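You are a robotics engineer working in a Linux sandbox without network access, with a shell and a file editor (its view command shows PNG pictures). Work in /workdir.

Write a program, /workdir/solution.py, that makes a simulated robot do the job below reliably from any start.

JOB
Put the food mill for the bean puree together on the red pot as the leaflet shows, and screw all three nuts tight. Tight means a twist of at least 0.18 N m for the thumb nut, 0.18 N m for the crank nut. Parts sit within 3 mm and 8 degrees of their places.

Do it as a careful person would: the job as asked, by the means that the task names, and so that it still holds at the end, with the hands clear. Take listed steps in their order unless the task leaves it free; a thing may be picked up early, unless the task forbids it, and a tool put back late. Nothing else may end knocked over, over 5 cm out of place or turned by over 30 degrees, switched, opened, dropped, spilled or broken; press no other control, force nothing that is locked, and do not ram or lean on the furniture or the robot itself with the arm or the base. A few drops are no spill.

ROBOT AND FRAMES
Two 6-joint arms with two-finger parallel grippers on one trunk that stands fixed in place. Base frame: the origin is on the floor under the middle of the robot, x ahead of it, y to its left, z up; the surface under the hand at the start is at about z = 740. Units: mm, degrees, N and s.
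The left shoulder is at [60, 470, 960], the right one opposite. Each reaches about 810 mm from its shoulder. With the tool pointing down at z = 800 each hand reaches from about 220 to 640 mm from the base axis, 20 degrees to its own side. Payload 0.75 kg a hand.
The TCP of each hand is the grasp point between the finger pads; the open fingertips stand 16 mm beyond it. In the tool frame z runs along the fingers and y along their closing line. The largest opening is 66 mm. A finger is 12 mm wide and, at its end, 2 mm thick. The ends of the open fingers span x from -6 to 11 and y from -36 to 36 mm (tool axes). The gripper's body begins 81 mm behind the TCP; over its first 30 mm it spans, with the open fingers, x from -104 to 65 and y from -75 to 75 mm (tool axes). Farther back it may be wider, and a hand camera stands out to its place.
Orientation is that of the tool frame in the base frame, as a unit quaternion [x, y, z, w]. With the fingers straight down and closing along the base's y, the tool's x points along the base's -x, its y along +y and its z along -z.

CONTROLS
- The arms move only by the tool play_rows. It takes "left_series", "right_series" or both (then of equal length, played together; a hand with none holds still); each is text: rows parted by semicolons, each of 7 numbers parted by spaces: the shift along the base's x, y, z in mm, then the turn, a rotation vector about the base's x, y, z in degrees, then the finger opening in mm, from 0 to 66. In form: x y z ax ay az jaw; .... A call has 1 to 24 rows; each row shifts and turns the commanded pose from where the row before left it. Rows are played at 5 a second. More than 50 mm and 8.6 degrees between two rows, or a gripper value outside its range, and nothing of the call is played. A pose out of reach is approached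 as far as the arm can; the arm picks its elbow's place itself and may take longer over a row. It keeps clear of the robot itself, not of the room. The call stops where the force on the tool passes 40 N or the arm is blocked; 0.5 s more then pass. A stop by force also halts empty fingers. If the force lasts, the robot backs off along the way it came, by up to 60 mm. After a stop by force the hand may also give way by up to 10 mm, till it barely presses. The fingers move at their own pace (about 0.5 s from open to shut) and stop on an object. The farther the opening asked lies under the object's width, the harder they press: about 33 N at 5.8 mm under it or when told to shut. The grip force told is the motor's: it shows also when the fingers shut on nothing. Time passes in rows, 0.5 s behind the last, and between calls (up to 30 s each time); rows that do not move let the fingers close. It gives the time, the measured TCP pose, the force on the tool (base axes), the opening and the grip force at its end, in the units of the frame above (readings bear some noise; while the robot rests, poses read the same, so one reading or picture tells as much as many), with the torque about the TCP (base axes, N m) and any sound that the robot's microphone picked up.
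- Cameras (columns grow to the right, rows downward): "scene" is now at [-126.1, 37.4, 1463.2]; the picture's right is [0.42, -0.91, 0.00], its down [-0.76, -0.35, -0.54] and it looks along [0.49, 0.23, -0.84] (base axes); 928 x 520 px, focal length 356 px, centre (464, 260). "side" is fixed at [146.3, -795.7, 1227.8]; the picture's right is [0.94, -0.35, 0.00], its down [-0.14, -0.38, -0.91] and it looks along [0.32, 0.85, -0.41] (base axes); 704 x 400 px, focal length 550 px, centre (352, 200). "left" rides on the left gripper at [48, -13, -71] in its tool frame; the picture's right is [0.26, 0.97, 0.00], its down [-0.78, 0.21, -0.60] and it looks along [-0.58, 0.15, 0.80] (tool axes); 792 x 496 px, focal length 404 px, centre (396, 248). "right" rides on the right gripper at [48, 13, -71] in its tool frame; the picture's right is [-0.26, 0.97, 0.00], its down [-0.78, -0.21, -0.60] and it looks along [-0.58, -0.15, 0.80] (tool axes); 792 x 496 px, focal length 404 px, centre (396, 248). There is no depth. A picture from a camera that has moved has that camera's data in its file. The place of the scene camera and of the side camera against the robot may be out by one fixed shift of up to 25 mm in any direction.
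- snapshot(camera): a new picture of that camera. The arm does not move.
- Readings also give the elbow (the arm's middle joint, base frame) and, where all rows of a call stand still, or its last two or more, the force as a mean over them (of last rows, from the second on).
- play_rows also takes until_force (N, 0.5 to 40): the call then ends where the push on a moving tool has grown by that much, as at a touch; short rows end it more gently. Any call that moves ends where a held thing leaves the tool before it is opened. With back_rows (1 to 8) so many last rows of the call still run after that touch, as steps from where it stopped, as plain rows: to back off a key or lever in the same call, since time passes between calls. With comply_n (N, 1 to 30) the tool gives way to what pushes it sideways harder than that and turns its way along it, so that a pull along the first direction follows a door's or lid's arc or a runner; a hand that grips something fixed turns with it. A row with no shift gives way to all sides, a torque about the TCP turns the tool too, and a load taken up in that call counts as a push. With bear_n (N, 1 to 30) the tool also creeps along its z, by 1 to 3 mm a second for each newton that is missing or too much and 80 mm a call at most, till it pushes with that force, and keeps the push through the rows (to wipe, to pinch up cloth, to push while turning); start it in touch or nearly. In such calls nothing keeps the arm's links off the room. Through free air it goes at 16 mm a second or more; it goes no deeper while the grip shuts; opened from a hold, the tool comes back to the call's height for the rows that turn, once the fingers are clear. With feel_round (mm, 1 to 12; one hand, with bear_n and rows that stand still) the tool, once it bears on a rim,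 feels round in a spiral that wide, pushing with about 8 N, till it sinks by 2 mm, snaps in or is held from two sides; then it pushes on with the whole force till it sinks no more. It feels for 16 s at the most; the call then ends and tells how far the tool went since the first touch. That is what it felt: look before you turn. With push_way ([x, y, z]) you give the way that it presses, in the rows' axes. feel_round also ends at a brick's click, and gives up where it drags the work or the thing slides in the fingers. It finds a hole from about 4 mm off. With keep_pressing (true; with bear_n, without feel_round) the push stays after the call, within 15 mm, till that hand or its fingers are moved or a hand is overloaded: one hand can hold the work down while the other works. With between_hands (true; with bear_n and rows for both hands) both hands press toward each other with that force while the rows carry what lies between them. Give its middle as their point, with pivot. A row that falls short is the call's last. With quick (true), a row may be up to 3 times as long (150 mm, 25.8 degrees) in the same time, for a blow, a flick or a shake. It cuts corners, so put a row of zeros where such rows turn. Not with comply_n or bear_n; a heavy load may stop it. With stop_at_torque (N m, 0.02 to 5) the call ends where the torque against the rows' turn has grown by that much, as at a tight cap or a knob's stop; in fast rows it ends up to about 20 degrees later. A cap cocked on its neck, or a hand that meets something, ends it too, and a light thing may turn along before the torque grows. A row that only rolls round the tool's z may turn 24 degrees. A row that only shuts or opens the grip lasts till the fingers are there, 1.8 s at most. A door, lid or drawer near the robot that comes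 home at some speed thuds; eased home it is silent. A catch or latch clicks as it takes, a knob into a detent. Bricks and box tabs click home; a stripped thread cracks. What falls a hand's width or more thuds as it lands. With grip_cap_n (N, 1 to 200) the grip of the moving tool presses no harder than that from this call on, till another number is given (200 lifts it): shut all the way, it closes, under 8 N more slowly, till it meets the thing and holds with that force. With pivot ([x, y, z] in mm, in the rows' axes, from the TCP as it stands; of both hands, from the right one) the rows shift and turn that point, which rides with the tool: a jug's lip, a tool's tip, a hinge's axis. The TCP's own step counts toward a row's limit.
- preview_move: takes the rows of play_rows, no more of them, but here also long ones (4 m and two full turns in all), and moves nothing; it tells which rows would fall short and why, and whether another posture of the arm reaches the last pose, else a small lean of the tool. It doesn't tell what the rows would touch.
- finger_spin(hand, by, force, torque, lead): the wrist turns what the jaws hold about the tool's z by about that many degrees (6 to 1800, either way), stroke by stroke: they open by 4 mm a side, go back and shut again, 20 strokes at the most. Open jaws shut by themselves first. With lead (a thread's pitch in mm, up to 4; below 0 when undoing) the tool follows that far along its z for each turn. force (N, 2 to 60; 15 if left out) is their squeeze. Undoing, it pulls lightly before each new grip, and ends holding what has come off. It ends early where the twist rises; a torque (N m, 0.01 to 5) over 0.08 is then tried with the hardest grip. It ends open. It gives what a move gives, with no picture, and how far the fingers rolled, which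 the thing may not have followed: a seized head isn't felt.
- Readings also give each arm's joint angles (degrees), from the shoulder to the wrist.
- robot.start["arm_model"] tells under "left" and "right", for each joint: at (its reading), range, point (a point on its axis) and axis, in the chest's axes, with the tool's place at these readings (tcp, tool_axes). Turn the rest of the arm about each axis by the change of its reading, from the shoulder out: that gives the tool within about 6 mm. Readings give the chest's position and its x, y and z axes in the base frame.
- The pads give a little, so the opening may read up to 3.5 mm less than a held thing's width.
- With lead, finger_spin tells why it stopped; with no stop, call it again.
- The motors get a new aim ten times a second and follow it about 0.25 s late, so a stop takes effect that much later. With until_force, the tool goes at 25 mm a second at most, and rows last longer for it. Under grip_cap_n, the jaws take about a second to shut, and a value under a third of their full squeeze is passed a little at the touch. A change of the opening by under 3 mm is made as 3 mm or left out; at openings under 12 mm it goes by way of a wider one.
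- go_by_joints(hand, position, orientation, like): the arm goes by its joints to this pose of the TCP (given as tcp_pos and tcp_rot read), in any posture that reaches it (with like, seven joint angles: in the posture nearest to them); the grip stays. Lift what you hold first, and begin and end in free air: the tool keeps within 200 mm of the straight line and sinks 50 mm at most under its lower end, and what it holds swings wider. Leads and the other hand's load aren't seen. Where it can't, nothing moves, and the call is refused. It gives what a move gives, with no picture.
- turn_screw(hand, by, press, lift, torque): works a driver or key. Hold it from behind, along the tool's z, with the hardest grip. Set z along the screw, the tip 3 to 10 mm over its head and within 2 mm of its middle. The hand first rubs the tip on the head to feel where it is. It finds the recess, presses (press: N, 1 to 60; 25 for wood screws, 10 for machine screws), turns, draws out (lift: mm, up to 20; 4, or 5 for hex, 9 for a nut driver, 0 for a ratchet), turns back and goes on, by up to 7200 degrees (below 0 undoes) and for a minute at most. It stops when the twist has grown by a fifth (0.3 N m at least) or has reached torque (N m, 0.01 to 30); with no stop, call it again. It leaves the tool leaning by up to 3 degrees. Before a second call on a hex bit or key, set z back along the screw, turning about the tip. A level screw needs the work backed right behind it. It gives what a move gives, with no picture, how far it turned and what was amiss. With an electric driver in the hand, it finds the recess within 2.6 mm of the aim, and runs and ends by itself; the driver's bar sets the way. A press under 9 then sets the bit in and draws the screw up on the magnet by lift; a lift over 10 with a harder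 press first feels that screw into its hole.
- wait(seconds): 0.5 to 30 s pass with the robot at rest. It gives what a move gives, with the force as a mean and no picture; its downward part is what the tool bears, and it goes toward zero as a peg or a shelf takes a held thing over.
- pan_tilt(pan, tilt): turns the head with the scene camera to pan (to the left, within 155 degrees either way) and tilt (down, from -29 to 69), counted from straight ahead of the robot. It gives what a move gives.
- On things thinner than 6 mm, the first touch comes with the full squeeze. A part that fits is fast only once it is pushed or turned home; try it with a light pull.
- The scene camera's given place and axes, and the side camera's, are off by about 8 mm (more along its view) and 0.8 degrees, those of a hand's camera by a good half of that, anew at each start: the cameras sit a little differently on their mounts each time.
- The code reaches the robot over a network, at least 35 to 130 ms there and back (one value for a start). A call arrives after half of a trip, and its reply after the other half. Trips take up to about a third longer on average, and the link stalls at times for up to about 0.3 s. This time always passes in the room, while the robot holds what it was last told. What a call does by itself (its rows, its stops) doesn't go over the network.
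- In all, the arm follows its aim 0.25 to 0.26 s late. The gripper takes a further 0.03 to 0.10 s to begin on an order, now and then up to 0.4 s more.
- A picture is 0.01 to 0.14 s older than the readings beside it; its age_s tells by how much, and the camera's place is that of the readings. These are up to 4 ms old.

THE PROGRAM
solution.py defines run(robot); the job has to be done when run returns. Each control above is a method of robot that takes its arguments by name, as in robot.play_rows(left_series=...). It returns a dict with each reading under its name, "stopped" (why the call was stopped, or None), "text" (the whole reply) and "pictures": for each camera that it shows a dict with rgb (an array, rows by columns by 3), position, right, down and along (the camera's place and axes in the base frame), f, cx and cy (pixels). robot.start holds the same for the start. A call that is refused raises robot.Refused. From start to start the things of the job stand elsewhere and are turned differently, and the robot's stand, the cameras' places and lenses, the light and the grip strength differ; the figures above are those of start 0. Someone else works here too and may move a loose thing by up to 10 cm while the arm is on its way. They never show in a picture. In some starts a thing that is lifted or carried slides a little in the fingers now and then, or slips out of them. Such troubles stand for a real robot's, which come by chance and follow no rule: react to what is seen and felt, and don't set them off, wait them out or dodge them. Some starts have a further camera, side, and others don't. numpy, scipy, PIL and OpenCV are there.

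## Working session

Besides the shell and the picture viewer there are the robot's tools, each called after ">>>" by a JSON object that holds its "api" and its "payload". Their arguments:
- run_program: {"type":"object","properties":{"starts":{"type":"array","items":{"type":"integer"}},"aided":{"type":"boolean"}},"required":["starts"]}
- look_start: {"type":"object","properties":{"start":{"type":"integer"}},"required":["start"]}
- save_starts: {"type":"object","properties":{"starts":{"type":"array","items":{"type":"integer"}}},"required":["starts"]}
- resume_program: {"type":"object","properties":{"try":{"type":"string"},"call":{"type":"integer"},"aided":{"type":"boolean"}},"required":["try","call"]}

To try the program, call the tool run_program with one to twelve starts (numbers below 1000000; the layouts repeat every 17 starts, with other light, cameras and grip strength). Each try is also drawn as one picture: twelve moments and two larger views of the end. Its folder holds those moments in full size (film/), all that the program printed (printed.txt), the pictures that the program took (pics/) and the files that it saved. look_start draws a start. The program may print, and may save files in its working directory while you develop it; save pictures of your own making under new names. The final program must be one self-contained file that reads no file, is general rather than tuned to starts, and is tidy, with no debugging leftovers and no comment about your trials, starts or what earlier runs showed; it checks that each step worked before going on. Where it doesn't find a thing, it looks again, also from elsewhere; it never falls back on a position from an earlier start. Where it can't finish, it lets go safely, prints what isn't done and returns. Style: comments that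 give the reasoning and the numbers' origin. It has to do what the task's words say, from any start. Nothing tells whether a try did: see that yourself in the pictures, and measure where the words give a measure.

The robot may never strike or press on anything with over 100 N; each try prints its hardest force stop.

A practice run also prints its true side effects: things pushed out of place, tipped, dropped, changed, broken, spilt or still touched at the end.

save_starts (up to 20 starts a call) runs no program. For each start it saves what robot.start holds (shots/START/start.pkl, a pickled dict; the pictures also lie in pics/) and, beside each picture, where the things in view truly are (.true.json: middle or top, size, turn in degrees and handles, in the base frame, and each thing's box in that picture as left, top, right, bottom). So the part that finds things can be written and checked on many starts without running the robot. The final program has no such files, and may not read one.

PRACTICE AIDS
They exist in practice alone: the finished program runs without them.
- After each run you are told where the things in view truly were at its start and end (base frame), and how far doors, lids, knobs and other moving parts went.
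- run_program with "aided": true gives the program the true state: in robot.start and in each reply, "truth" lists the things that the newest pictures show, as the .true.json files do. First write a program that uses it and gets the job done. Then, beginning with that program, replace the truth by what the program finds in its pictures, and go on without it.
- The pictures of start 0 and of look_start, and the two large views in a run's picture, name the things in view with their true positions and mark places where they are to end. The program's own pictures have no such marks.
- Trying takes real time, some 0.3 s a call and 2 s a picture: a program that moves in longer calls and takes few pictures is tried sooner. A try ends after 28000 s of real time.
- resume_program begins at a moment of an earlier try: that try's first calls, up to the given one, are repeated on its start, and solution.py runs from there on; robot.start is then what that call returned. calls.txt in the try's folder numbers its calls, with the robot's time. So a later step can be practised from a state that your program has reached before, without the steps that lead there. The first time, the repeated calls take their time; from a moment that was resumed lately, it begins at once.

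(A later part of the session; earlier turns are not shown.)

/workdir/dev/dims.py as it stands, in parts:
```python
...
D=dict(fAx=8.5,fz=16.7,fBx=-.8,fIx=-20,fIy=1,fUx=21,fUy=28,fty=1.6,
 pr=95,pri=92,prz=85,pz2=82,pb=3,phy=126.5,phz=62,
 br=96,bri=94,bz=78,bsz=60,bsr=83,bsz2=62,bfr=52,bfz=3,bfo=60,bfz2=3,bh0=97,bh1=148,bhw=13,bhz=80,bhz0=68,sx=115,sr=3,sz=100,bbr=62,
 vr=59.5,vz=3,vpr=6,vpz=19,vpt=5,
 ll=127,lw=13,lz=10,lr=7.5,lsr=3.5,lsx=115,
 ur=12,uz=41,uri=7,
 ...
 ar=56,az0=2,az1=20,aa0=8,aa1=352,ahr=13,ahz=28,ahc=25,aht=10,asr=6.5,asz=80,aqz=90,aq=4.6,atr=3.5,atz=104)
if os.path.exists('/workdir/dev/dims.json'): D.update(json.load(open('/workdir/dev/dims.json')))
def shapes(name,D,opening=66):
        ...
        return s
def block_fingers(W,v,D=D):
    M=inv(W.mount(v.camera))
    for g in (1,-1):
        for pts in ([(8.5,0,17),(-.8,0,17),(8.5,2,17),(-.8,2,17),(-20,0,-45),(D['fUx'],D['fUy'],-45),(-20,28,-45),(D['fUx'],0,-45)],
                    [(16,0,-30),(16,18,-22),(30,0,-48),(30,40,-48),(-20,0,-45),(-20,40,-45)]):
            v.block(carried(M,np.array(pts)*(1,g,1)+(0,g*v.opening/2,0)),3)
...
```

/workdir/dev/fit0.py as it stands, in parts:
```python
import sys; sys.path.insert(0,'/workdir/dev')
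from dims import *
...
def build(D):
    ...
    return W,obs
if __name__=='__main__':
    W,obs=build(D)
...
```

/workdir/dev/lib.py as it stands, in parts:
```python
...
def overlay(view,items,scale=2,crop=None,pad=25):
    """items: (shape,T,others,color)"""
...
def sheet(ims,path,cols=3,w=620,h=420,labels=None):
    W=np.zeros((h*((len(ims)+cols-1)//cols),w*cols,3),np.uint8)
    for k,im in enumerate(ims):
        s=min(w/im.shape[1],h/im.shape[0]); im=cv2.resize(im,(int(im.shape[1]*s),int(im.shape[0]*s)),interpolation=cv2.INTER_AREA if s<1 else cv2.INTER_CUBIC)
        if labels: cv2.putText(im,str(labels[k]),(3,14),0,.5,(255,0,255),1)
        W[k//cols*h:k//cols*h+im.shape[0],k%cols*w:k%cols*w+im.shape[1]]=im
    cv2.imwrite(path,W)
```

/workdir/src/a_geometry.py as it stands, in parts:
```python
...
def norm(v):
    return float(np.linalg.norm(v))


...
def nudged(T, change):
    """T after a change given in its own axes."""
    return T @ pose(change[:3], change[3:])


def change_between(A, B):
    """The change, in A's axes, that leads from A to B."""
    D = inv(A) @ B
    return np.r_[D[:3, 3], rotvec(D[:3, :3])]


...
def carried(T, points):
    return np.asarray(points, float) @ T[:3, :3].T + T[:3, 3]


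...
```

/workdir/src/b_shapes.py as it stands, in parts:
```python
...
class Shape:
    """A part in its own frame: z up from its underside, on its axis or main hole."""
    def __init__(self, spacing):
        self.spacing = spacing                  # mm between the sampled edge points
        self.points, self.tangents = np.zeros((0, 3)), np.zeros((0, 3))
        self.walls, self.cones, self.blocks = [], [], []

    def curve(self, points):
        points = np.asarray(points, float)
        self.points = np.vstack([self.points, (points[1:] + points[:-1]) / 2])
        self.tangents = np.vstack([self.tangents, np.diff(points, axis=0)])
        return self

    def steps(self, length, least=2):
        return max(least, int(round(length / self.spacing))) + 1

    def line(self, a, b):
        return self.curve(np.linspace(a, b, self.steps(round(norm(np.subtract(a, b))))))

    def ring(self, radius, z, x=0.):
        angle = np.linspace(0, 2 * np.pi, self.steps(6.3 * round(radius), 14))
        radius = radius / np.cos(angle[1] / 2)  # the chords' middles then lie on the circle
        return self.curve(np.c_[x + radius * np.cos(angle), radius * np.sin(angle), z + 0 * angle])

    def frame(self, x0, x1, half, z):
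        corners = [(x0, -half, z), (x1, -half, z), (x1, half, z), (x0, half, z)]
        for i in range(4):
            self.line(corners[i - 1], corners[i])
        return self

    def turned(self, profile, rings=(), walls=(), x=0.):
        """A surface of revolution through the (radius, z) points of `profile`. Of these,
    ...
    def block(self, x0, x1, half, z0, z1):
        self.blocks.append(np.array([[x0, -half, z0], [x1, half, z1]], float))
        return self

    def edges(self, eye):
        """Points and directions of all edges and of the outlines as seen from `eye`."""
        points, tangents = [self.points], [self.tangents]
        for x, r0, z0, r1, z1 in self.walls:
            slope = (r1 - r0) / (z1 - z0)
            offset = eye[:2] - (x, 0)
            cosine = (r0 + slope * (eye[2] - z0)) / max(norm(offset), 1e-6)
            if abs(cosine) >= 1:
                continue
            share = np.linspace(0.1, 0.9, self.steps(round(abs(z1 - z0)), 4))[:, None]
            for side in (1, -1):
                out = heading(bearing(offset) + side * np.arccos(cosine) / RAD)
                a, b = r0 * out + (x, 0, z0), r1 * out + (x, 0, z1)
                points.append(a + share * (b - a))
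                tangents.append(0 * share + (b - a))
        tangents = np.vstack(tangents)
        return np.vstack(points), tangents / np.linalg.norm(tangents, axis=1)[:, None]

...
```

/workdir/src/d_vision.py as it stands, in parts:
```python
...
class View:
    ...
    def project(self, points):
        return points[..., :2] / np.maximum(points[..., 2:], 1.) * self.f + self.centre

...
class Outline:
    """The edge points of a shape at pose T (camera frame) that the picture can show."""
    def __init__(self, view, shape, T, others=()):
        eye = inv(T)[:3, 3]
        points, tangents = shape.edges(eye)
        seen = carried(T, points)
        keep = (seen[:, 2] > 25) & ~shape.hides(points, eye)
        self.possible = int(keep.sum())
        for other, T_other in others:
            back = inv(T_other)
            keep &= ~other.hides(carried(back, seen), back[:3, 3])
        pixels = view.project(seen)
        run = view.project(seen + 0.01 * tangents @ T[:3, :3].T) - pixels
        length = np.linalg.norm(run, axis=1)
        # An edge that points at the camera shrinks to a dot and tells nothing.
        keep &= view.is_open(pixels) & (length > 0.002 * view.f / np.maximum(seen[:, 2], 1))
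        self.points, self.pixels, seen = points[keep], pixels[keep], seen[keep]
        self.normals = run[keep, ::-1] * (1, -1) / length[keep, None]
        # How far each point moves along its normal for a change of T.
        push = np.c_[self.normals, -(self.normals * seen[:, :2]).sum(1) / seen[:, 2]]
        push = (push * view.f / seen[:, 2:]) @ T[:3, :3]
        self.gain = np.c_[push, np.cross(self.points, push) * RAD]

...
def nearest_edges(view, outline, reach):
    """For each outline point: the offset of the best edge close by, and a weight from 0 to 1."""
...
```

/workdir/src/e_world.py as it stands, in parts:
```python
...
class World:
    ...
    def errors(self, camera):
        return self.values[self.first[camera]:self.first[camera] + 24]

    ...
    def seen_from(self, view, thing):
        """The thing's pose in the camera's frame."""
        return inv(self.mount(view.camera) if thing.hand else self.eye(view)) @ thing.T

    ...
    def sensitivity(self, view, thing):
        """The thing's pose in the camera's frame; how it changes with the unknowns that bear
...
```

View /workdir/pics/o0.png

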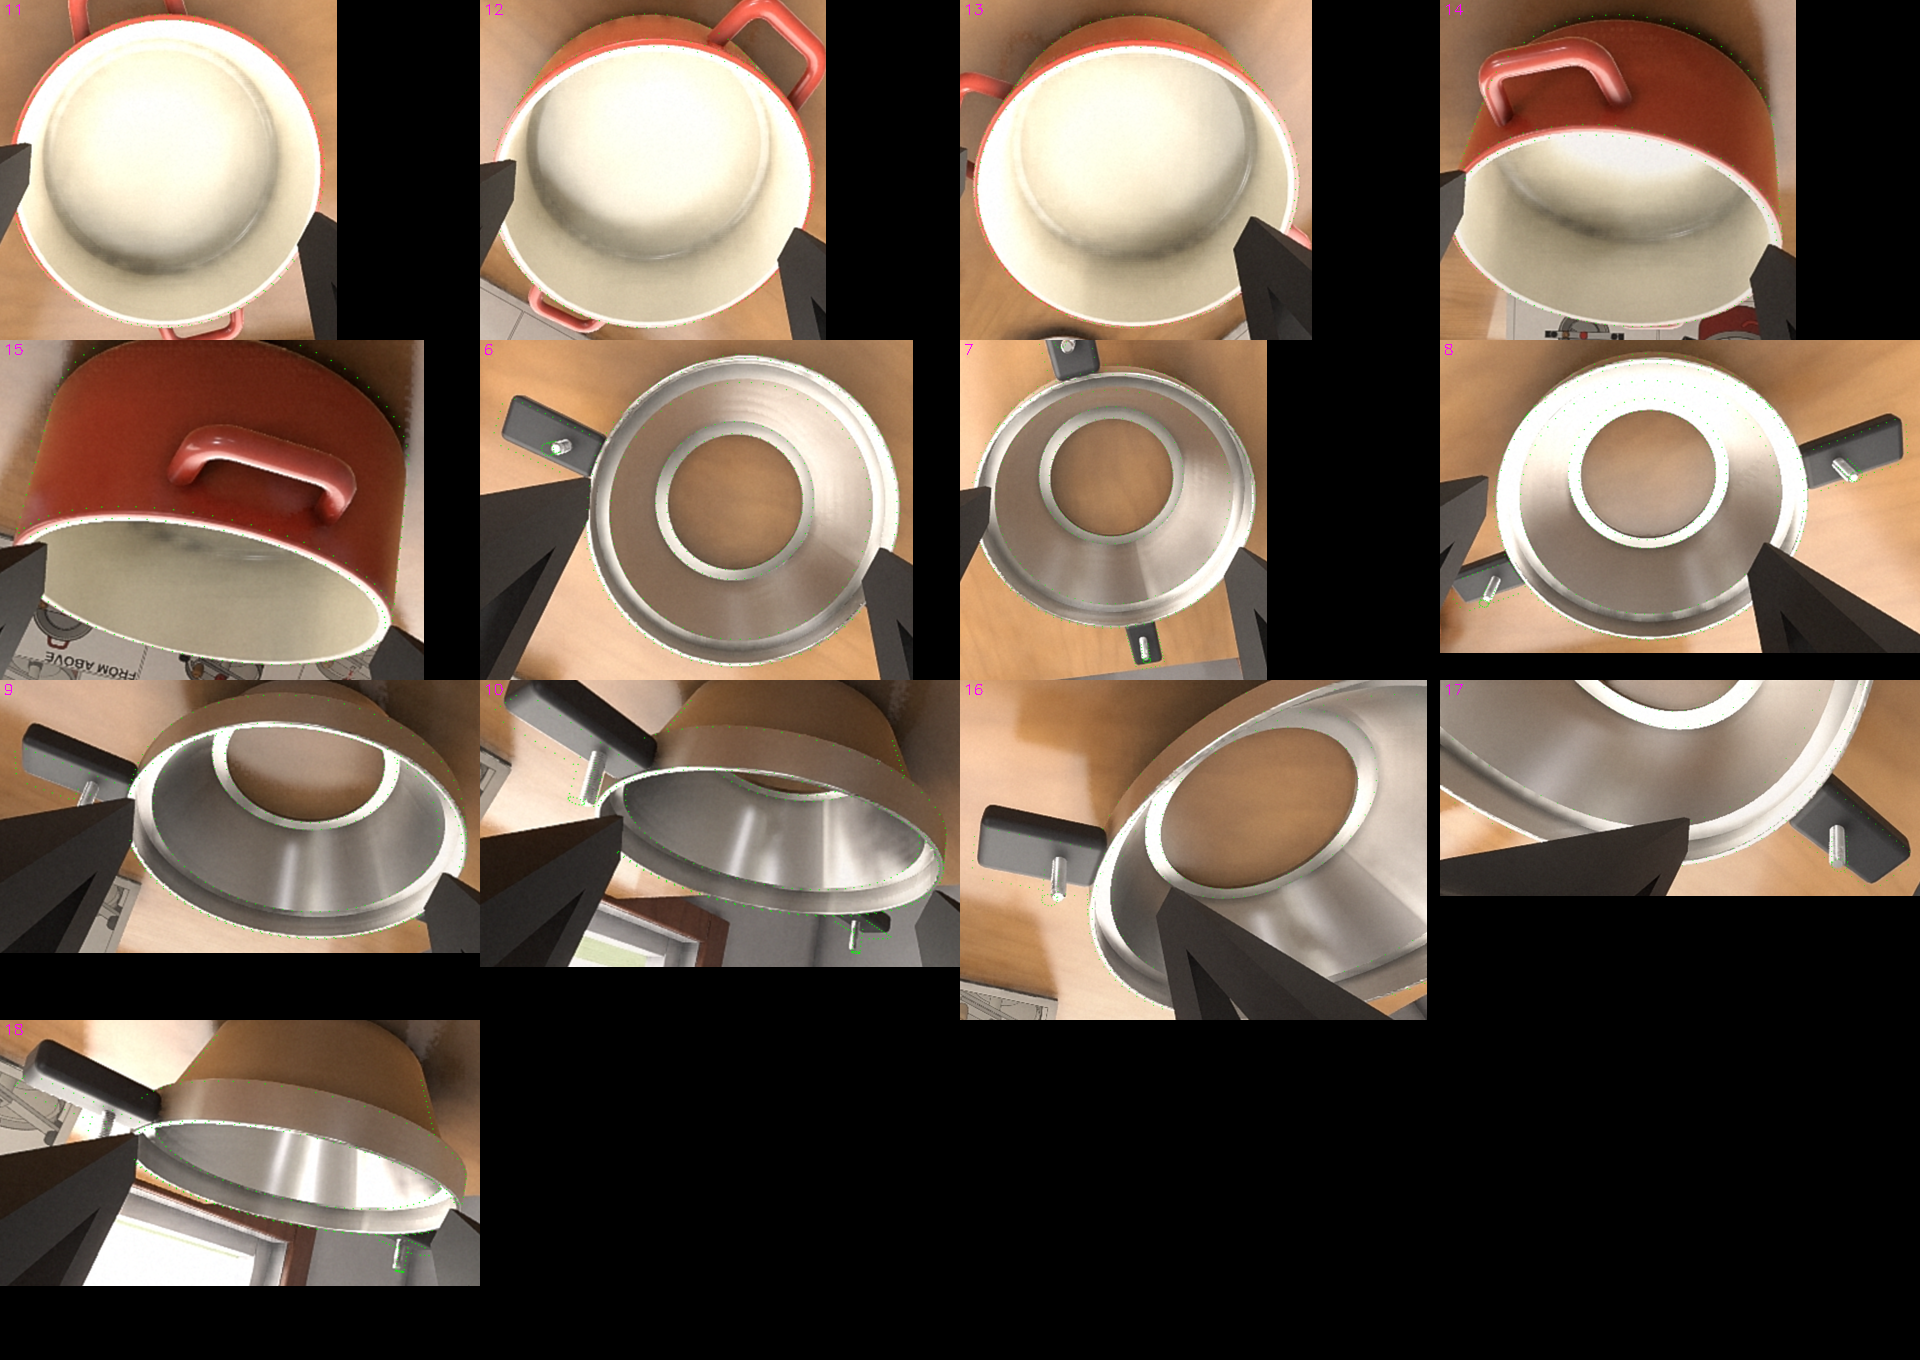

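View /workdir/pics/o1.png

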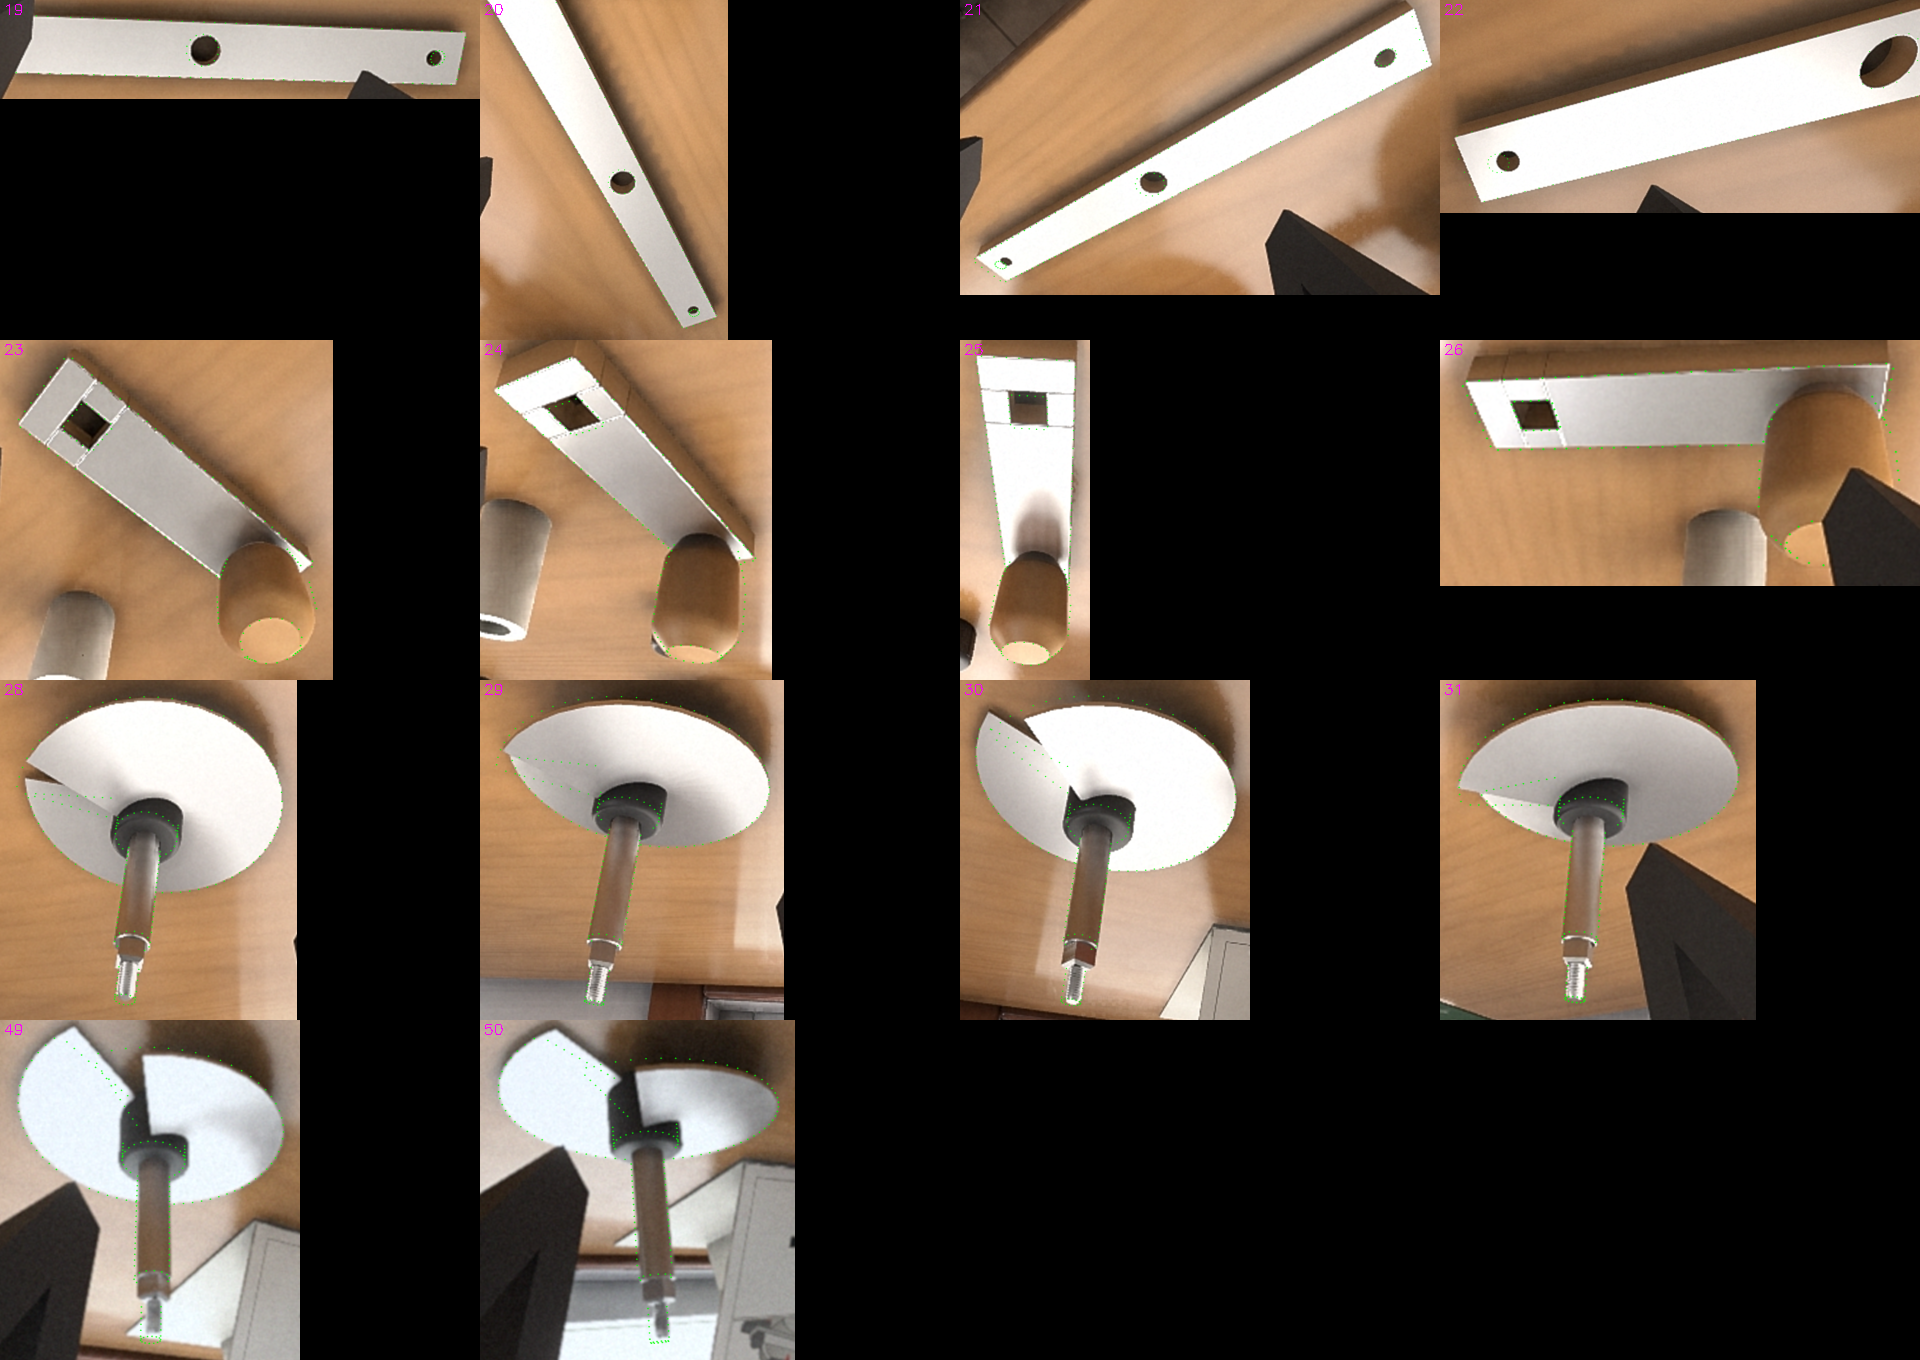

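View /workdir/pics/o2.png

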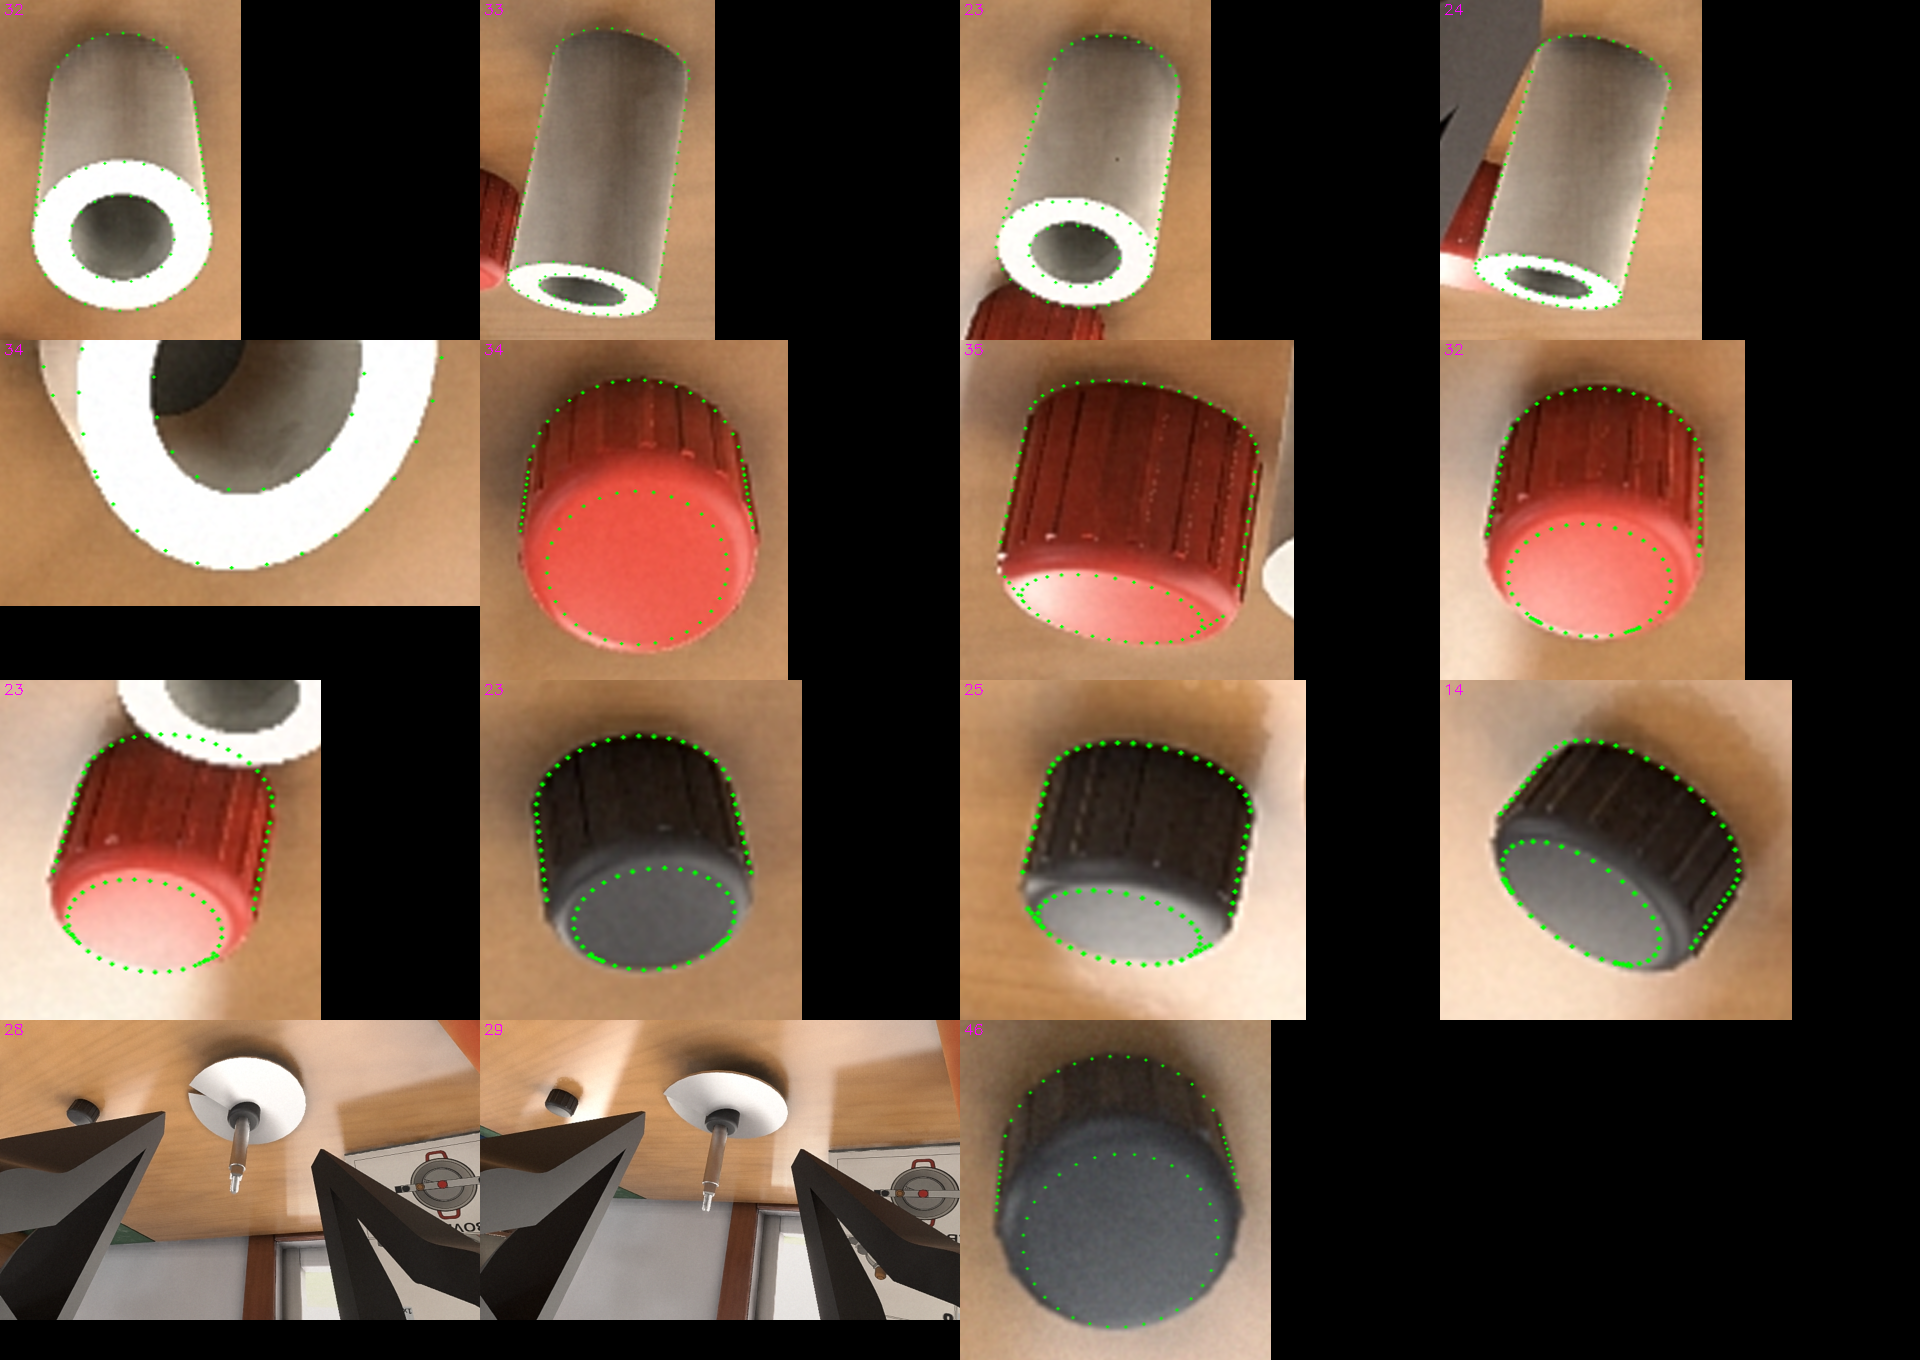

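```bash
cd /workdir; python - <<'E'
s=open('src/b_shapes.py').read()
s=s.replace('''        self.points, self.tangents = np.zeros((0, 3)), np.zeros((0, 3))
        self.walls, self.cones, self.blocks = [], [], []

    def curve(self, points):
        points = np.asarray(points, float)
        self.points = np.vstack([self.points, (points[1:] + points[:-1]) / 2])
        self.tangents = np.vstack([self.tangents, np.diff(points, axis=0)])
        return self
''','''        self.points, self.tangents, self.radii = np.zeros((0, 3)), np.zeros((0, 3)), np.zeros(0)
        self.walls, self.cones, self.blocks = [], [], []

    def curve(self, points, rounded=0.):
        """A sharp edge along the points, or the axis of a tube or fillet of radius `rounded`."""
        points = np.asarray(points, float)
        for side in ((1, -1) if rounded else (0,)):
            self.points = np.vstack([self.points, (points[1:] + points[:-1]) / 2])
            self.tangents = np.vstack([self.tangents, np.diff(points, axis=0)])
            self.radii = np.r_[self.radii, np.full(len(points) - 1, side * rounded)]
        return self
''')
s=s.replace('''    def line(self, a, b):
        return self.curve(np.linspace(a, b, self.steps(round(norm(np.subtract(a, b))))))

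    def ring(self, radius, z, x=0.):
''','''    def line(self, a, b, rounded=0.):
        return self.curve(np.linspace(a, b, self.steps(round(norm(np.subtract(a, b))))), rounded)

    def ring(self, radius, z, x=0., rounded=0.):
''')
s=s.replace('''        return self.curve(np.c_[x + radius * np.cos(angle), radius * np.sin(angle), z + 0 * angle])

    def frame(self, x0, x1, half, z):''','''        return self.curve(np.c_[x + radius * np.cos(angle), radius * np.sin(angle), z + 0 * angle],
                          rounded)

    def frame(self, x0, x1, half, z, rounded=0.):''')
s=s.replace("self.line(corners[i - 1], corners[i])","self.line(corners[i - 1], corners[i], rounded)")
s=s.replace('''        points, tangents = [self.points], [self.tangents]
''','''        aside = np.cross(self.tangents, eye - self.points)
        aside *= (self.radii / (np.linalg.norm(aside, axis=1) + 1e-9))[:, None]
        points, tangents = [self.points + aside], [self.tangents]
''')
open('src/b_shapes.py','w').write(s)
s=open('src/d_vision.py').read()
s=s.replace("        self.points, self.pixels, seen = points[keep], pixels[keep], seen[keep]\n","        self.keep = keep\n        self.points, self.pixels, seen = points[keep], pixels[keep], seen[keep]\n")
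open('src/d_vision.py','w').write(s)

s=open('dev/dims.py').read()
a=s.index('D=dict'); b=s.index('def block_fingers')
s=s[:a]+'''D=dict(fAx=8.5,fz=16.7,fBx=-.8,fIx=-20,fIy=3,fUx=21,fUy=28,fty=1.6,
 pr=95,prw=92.5,prz=85,pf=3,pbf=7,pbr=94,phy=121.5,phz=64,phr=5,phx=20,phx0=27,phz0=64,
 br=96,bri=94,bz=78,bsz=60,bsr=83,bsz2=62,bfr=52,bfz=3,bfo=60,bfz2=3,bh0=97,bh1=148,bhw=13,bhz=77,bhz0=65,bhf=3,sx=113,sr=3,sz=100,bbr=62,bor=85,
 vr=59.5,vz=3,vpr=6,vpz=19,vpt=5,
 ll=127,lw=13,lz=10,lr=7,lsr=3.5,lsx=113,
 ur=12,uz=41,uri=7,
 tr=13,tz=19,tf=3,trb=12.7,cr=14,cz=22,cf=3,crb=13.5,
 k0=-15,k1=78,kw=12,kz=10,kh=5,kx=65,kr=13.5,kra=12.5,kz1=18,kz2=38,krt=8,kzt=46,kr0=9,kf=5,
 ar=56,az0=3,az1=23,aa0=5,aa1=345,ahr=13,ahz=28,ahf=2,asr=6.,asz=80,aqz=90,aq=4.4,atr=3.,atz=104,att=2.3)
if os.path.exists('/workdir/dev/dims.json'): D.update(json.load(open('/workdir/dev/dims.json')))
def shapes(name,D,opening=66):
    d=type('d',(),D)
    if name=='finger':
        s=Shape(2.)
        for g in (1,-1):
            P=lambda x,y,z:np.array([x,g*(y+opening/2),z])
            A,B,A2=P(d.fAx,0,d.fz),P(d.fBx,0,d.fz),P(d.fAx,d.fty,d.fz)
            s.curve(np.linspace(A,B,8)[1:-1]); s.curve(np.linspace(B,B+(P(d.fIx,d.fIy,-45)-B)*.7,20)[1:]); s.curve(np.linspace(A2,A2+(P(d.fUx,d.fUy,-45)-A2)*.45,16)[1:])
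        return s
    if name=='pot':
        s=Shape(7.).turned([(0,0),(d.pbr-d.pbf,0),(d.pbr,d.pbf),(d.pr,d.prz-d.pf),(d.prw,d.prz),(90,d.prz),(89,5),(0,5)],rings=(4,),walls=(2,))
        s.ring(d.pbr-d.pbf,d.pbf,0,d.pbf).ring(d.pr-d.pf,d.prz-d.pf,0,d.pf)
        s.spacing=4.
        for g in (1,-1):
            s.line((-14,g*d.phy,d.phz),(14,g*d.phy,d.phz),d.phr)
            for x in (1,-1): s.line((x*d.phx0,g*97,d.phz0),(x*d.phx,g*114,d.phz),d.phr)
        return s
    if name=='bowl':
        s=Shape(7.).turned([(d.bfr,d.bfz),(d.bfo,d.bfz2),(d.bsr,d.bsz2),(d.bri,d.bsz2),(d.bri,d.bz),(d.br,d.bz),(d.br,d.bsz),(d.bor,d.bsz),(d.bbr,0)],rings=(0,1,2,4,5,6),walls=(5,7))
        s.spacing=4.; f=d.bhf
        for g in (1,-1):
            a,b=sorted((g*d.bh0,g*d.bh1)); s.block(a+1,b-1,d.bhw-1,d.bhz0+1,d.bhz-1)
            for z in (d.bhz-f,d.bhz0+f):
                for y in (1,-1): s.line((g*(d.bh0+3),y*(d.bhw-f),z),(g*(d.bh1-3),y*(d.bhw-f),z),f)
                s.line((g*(d.bh1-f),-10,z),(g*(d.bh1-f),10,z),f)
            s.turned([(d.sr,d.bhz),(d.sr,d.sz-.7),(d.sr-.7,d.sz),(0,d.sz)],rings=(2,),walls=(0,),x=g*d.sx)
        return s
    if name=='sieve':
        return Shape(4.).turned([(d.vr,0),(d.vr,d.vz),(d.vpr,d.vz),(d.vpr,d.vpz-1),(d.vpt,d.vpz),(0,d.vpz)],rings=(1,4),walls=(2,))
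    if name=='bar':
        s=Shape(5.).frame(-d.ll,d.ll,d.lw,d.lz).block(-d.ll,d.ll,d.lw,0,d.lz).ring(d.lr,d.lz)
        return s.ring(d.lsr,d.lz,d.lsx).ring(d.lsr,d.lz,-d.lsx)
    if name=='bush':
        return Shape(2.5).turned([(d.ur,0),(d.ur,d.uz),(d.uri,d.uz),(d.uri,0)],rings=(0,1,2),walls=(0,))
    if name in('thumb','cnut'):
        r,z,f,rb=(d.tr,d.tz,d.tf,d.trb) if name=='thumb' else (d.cr,d.cz,d.cf,d.crb)
        return Shape(2.).turned([(0,0),(rb,0),(r,1),(r,z-f),(r-f,z),(0,z)],rings=(1,),walls=(2,)).ring(rb-f,z-f,0,f)
    if name=='crank':
        s=Shape(3.).frame(d.k0,d.k1,d.kw,d.kz).block(d.k0,d.k1,d.kw,0,d.kz); s.spacing=2.; s.frame(-d.kh,d.kh,d.kh,d.kz); s.spacing=3.
        return s.turned([(d.kr0,d.kz),(d.kra,d.kz1),(d.kr,d.kz2),(d.krt,d.kzt),(0,d.kzt)],rings=(3,),walls=(0,1),x=d.kx).ring(d.kr-d.kf,d.kz2,d.kx,d.kf)
    if name=='paddle':
        s=Shape(4.); t=np.linspace(0,1,70); a=(d.aa0+(d.aa1-d.aa0)*t)*RAD; z=d.az0+(d.az1-d.az0)*t
        s.curve(np.c_[d.ar*np.cos(a),d.ar*np.sin(a),z])
        for i in (0,-1): s.line((18*np.cos(a[i]),18*np.sin(a[i]),z[i]),(54*np.cos(a[i]),54*np.sin(a[i]),z[i]))
        s.spacing=3.
        s.turned([(d.ahr,2),(d.ahr,20),(d.ahr,d.ahz-d.ahf),(d.ahr-d.ahf,d.ahz),(d.asr,d.ahz),(d.asr,d.asz),(d.aq,d.asz),(d.aq,d.aqz),(d.atr,d.aqz),(d.atr,d.atz-.7),(d.att,d.atz),(0,d.atz)],rings=(5,10),walls=(1,4,8)).ring(d.ahr-d.ahf,d.ahz-d.ahf,0,d.ahf)
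        s.frame(-d.aq,d.aq,d.aq,d.aqz)
        for x in (1,-1):
            for y in (1,-1): s.line((x*d.aq,y*d.aq,d.asz+1),(x*d.aq,y*d.aq,d.aqz-1))
        return s
'''+s[b:]
open('dev/dims.py','w').write(s)
E
cat > dev/fitdims.py <<'E'
import sys; sys.path.insert(0,'/workdir/dev')
from fit0 import *
PFX=dict(finger='f',pot='p',bowl='bs',sieve='v',bar='l',bush='u',thumb='t',cnut='c',crank='k',paddle='a')
FIX=dict(pr=95,prz=85,br=96,sz=100,bh1=148,vr=59.5,vpz=19,ll=127,lw=13,lz=10,uz=41,tz=19,cz=22,kzt=46,ar=56,atz=104)
def refine(W,obs,D,reaches=(6,5,4,3,3,2.5,2,2,2),table=740.):
    names=list(D); D0=dict(D); nw=len(W.covariance); n=nw+len(names)
    for reach in reaches:
        H=np.zeros((n,n)); g=np.zeros(n); own=np.arange(len(W.values)); H[own,own]=W.sigma**-2; g[own]=-W.values/W.sigma**2
        H[0,0]+=100; g[0]+=100*(table-W.table)
        for th in W.things:
            o=np.arange(th.index,th.index+6); firm=th.sigma**-2
            if th.on_table: firm[2]=400
            if th.part=='finger': firm[:]=1e4
            H[o,o]+=firm; g[o]+=firm*change_between(th.T,th.prior)
        for k,nm in enumerate(names):
            sg,mu=(.15,FIX[nm]) if nm in FIX else (10 if nm[:2]=='aa' else 2.,D0[nm])
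            H[nw+k,nw+k]+=sg**-2; g[nw+k]+=(mu-D[nm])/sg**2
        rms=[]
        for i,th,v in obs:
            T,J,idx,jit=W.sensitivity(v,th); sh=shapes(th.part,D,v.opening); o=Outline(v,sh,T)
            if len(o)<12: continue
            off,w=nearest_edges(v,o,reach); eye=inv(T)[:3,3]; ks=[k for k,nm in enumerate(names) if nm[0] in PFX[th.part]]; cols=[]
            for k in ks:
                for e in (1e-3,-1e-3):
                    p=shapes(th.part,{**D,names[k]:D[names[k]]+e},v.opening).edges(eye)[0]
                    if len(p)==len(o.keep): break
                cols.append(((v.project(carried(T,p[o.keep]))-o.pixels)*o.normals).sum(1)/e)
            A=np.c_[o.gain@J,np.array(cols).T]; ii=np.r_[idx,nw+np.array(ks)]; N=o.gain@jit
            tr=w/(1+(off/(.4*reach))**2)**2/.6**2*min(1,80/len(o))
            M=np.linalg.inv(np.eye(6)+N.T@(tr[:,None]*N)); AN=A.T@(tr[:,None]*N)
            H[np.ix_(ii,ii)]+=A.T@(tr[:,None]*A)-AN@M@AN.T; g[ii]+=A.T@(tr*off)-AN@M@(N.T@(tr*off))
            rms.append(np.mean(w*np.exp(-.5*(off/1.2)**2)))
        C=np.linalg.inv(H); st=C@g*1.2; W.values+=st[:len(W.values)]
        for th in W.things: th.T=nudged(th.T,st[th.index:th.index+6])
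        for k,nm in enumerate(names): D[nm]+=st[nw+k]
        print(reach,np.mean(rms))
    print(' '.join('%s=%.2f(%.1f)'%(nm,D[nm],C[nw+k,nw+k]**.5) for k,nm in enumerate(names)))
if __name__=='__main__':
    import io,contextlib
    with contextlib.redirect_stdout(io.StringIO()): W,obs=build(D)
    refine(W,obs,D); print(W.table,W.errors('left'),W.errors('right'),sep='\n')
    for th in W.things: print(th.part,change_between(th.prior,th.T))
    json.dump(D,open('dev/dims.json','w'))
    pick=[(14,'pot'),(12,'pot'),(15,'pot'),(9,'bowl'),(10,'bowl'),(16,'bowl'),(22,'bar'),(24,'crank'),(26,'crank'),(29,'paddle'),(30,'paddle'),(50,'paddle'),(35,'cnut'),(47,'thumb'),(27,'sieve'),(0,'finger')]
    o=[x for p in pick for x in obs if (x[0],x[1].part)==p]
    sheet([overlay(v,[(shapes(th.part,D,v.opening),W.seen_from(v,th))],2,True,8) for i,th,v in o],f'pics/o0.png',4,480,340,[i for i,_,_ in o])
E
rm -f dev/dims.json; time python dev/fitdims.py
```

```text
Traceback (most recent call last):
  File "/workdir/dev/fitdims.py", line 41, in <module>
    refine(W,obs,D); print(W.table,W.errors('left'),W.errors('right'),sep='\n')
    ~~~~~~^^^^^^^^^
  File "/workdir/dev/fitdims.py", line 27, in refine
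    cols.append(((v.project(carried(T,p[o.keep]))-o.pixels)*o.normals).sum(1)/e)
                                      ~^^^^^^^^
IndexError: boolean index did not match indexed array along axis 0; size of axis is 125 but size of corresponding boolean axis is 128

real	0m4.629s
user	0m8.155s
sys	0m0.708s
```

View /workdir/pics/o0.png

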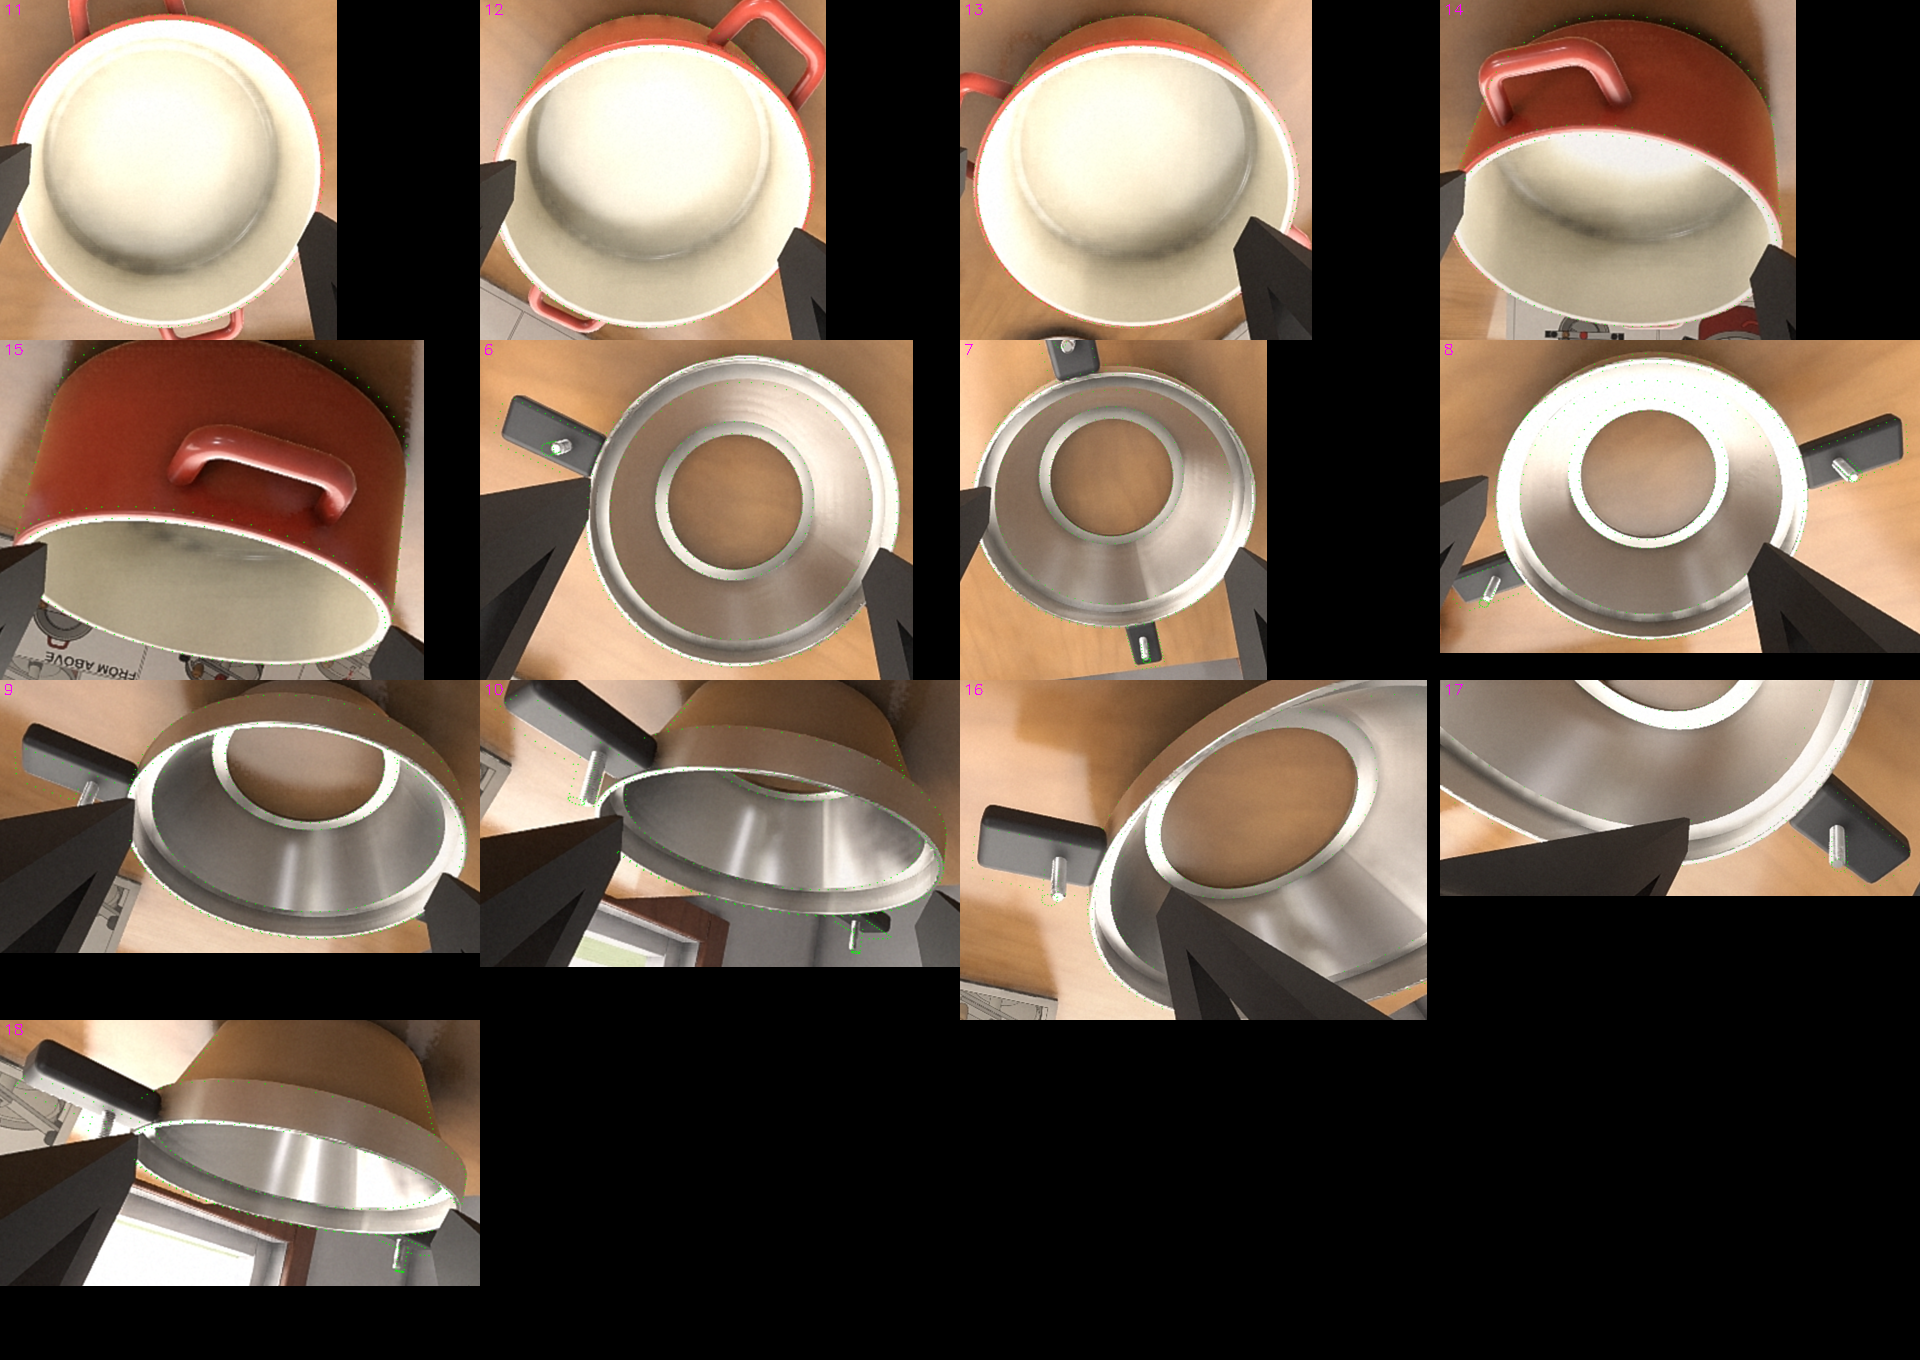

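```bash
cd /workdir; sed -i 's/^    import io,contextlib/    import io,contextlib\n    for k,nm in enumerate(D): D[nm]+=0.011+0.0007*k*(k%3)/3/' dev/fitdims.py; time python dev/fitdims.py
```

```text
sed: -e expression #1, char 114: unknown option to 's'
Traceback (most recent call last):
  File "/workdir/dev/fitdims.py", line 41, in <module>
    refine(W,obs,D); print(W.table,W.errors('left'),W.errors('right'),sep='\n')
    ~~~~~~^^^^^^^^^
  File "/workdir/dev/fitdims.py", line 27, in refine
    cols.append(((v.project(carried(T,p[o.keep]))-o.pixels)*o.normals).sum(1)/e)
                                      ~^^^^^^^^
IndexError: boolean index did not match indexed array along axis 0; size of axis is 125 but size of corresponding boolean axis is 128

real	0m4.770s
user	0m8.488s
sys	0m0.678s
```

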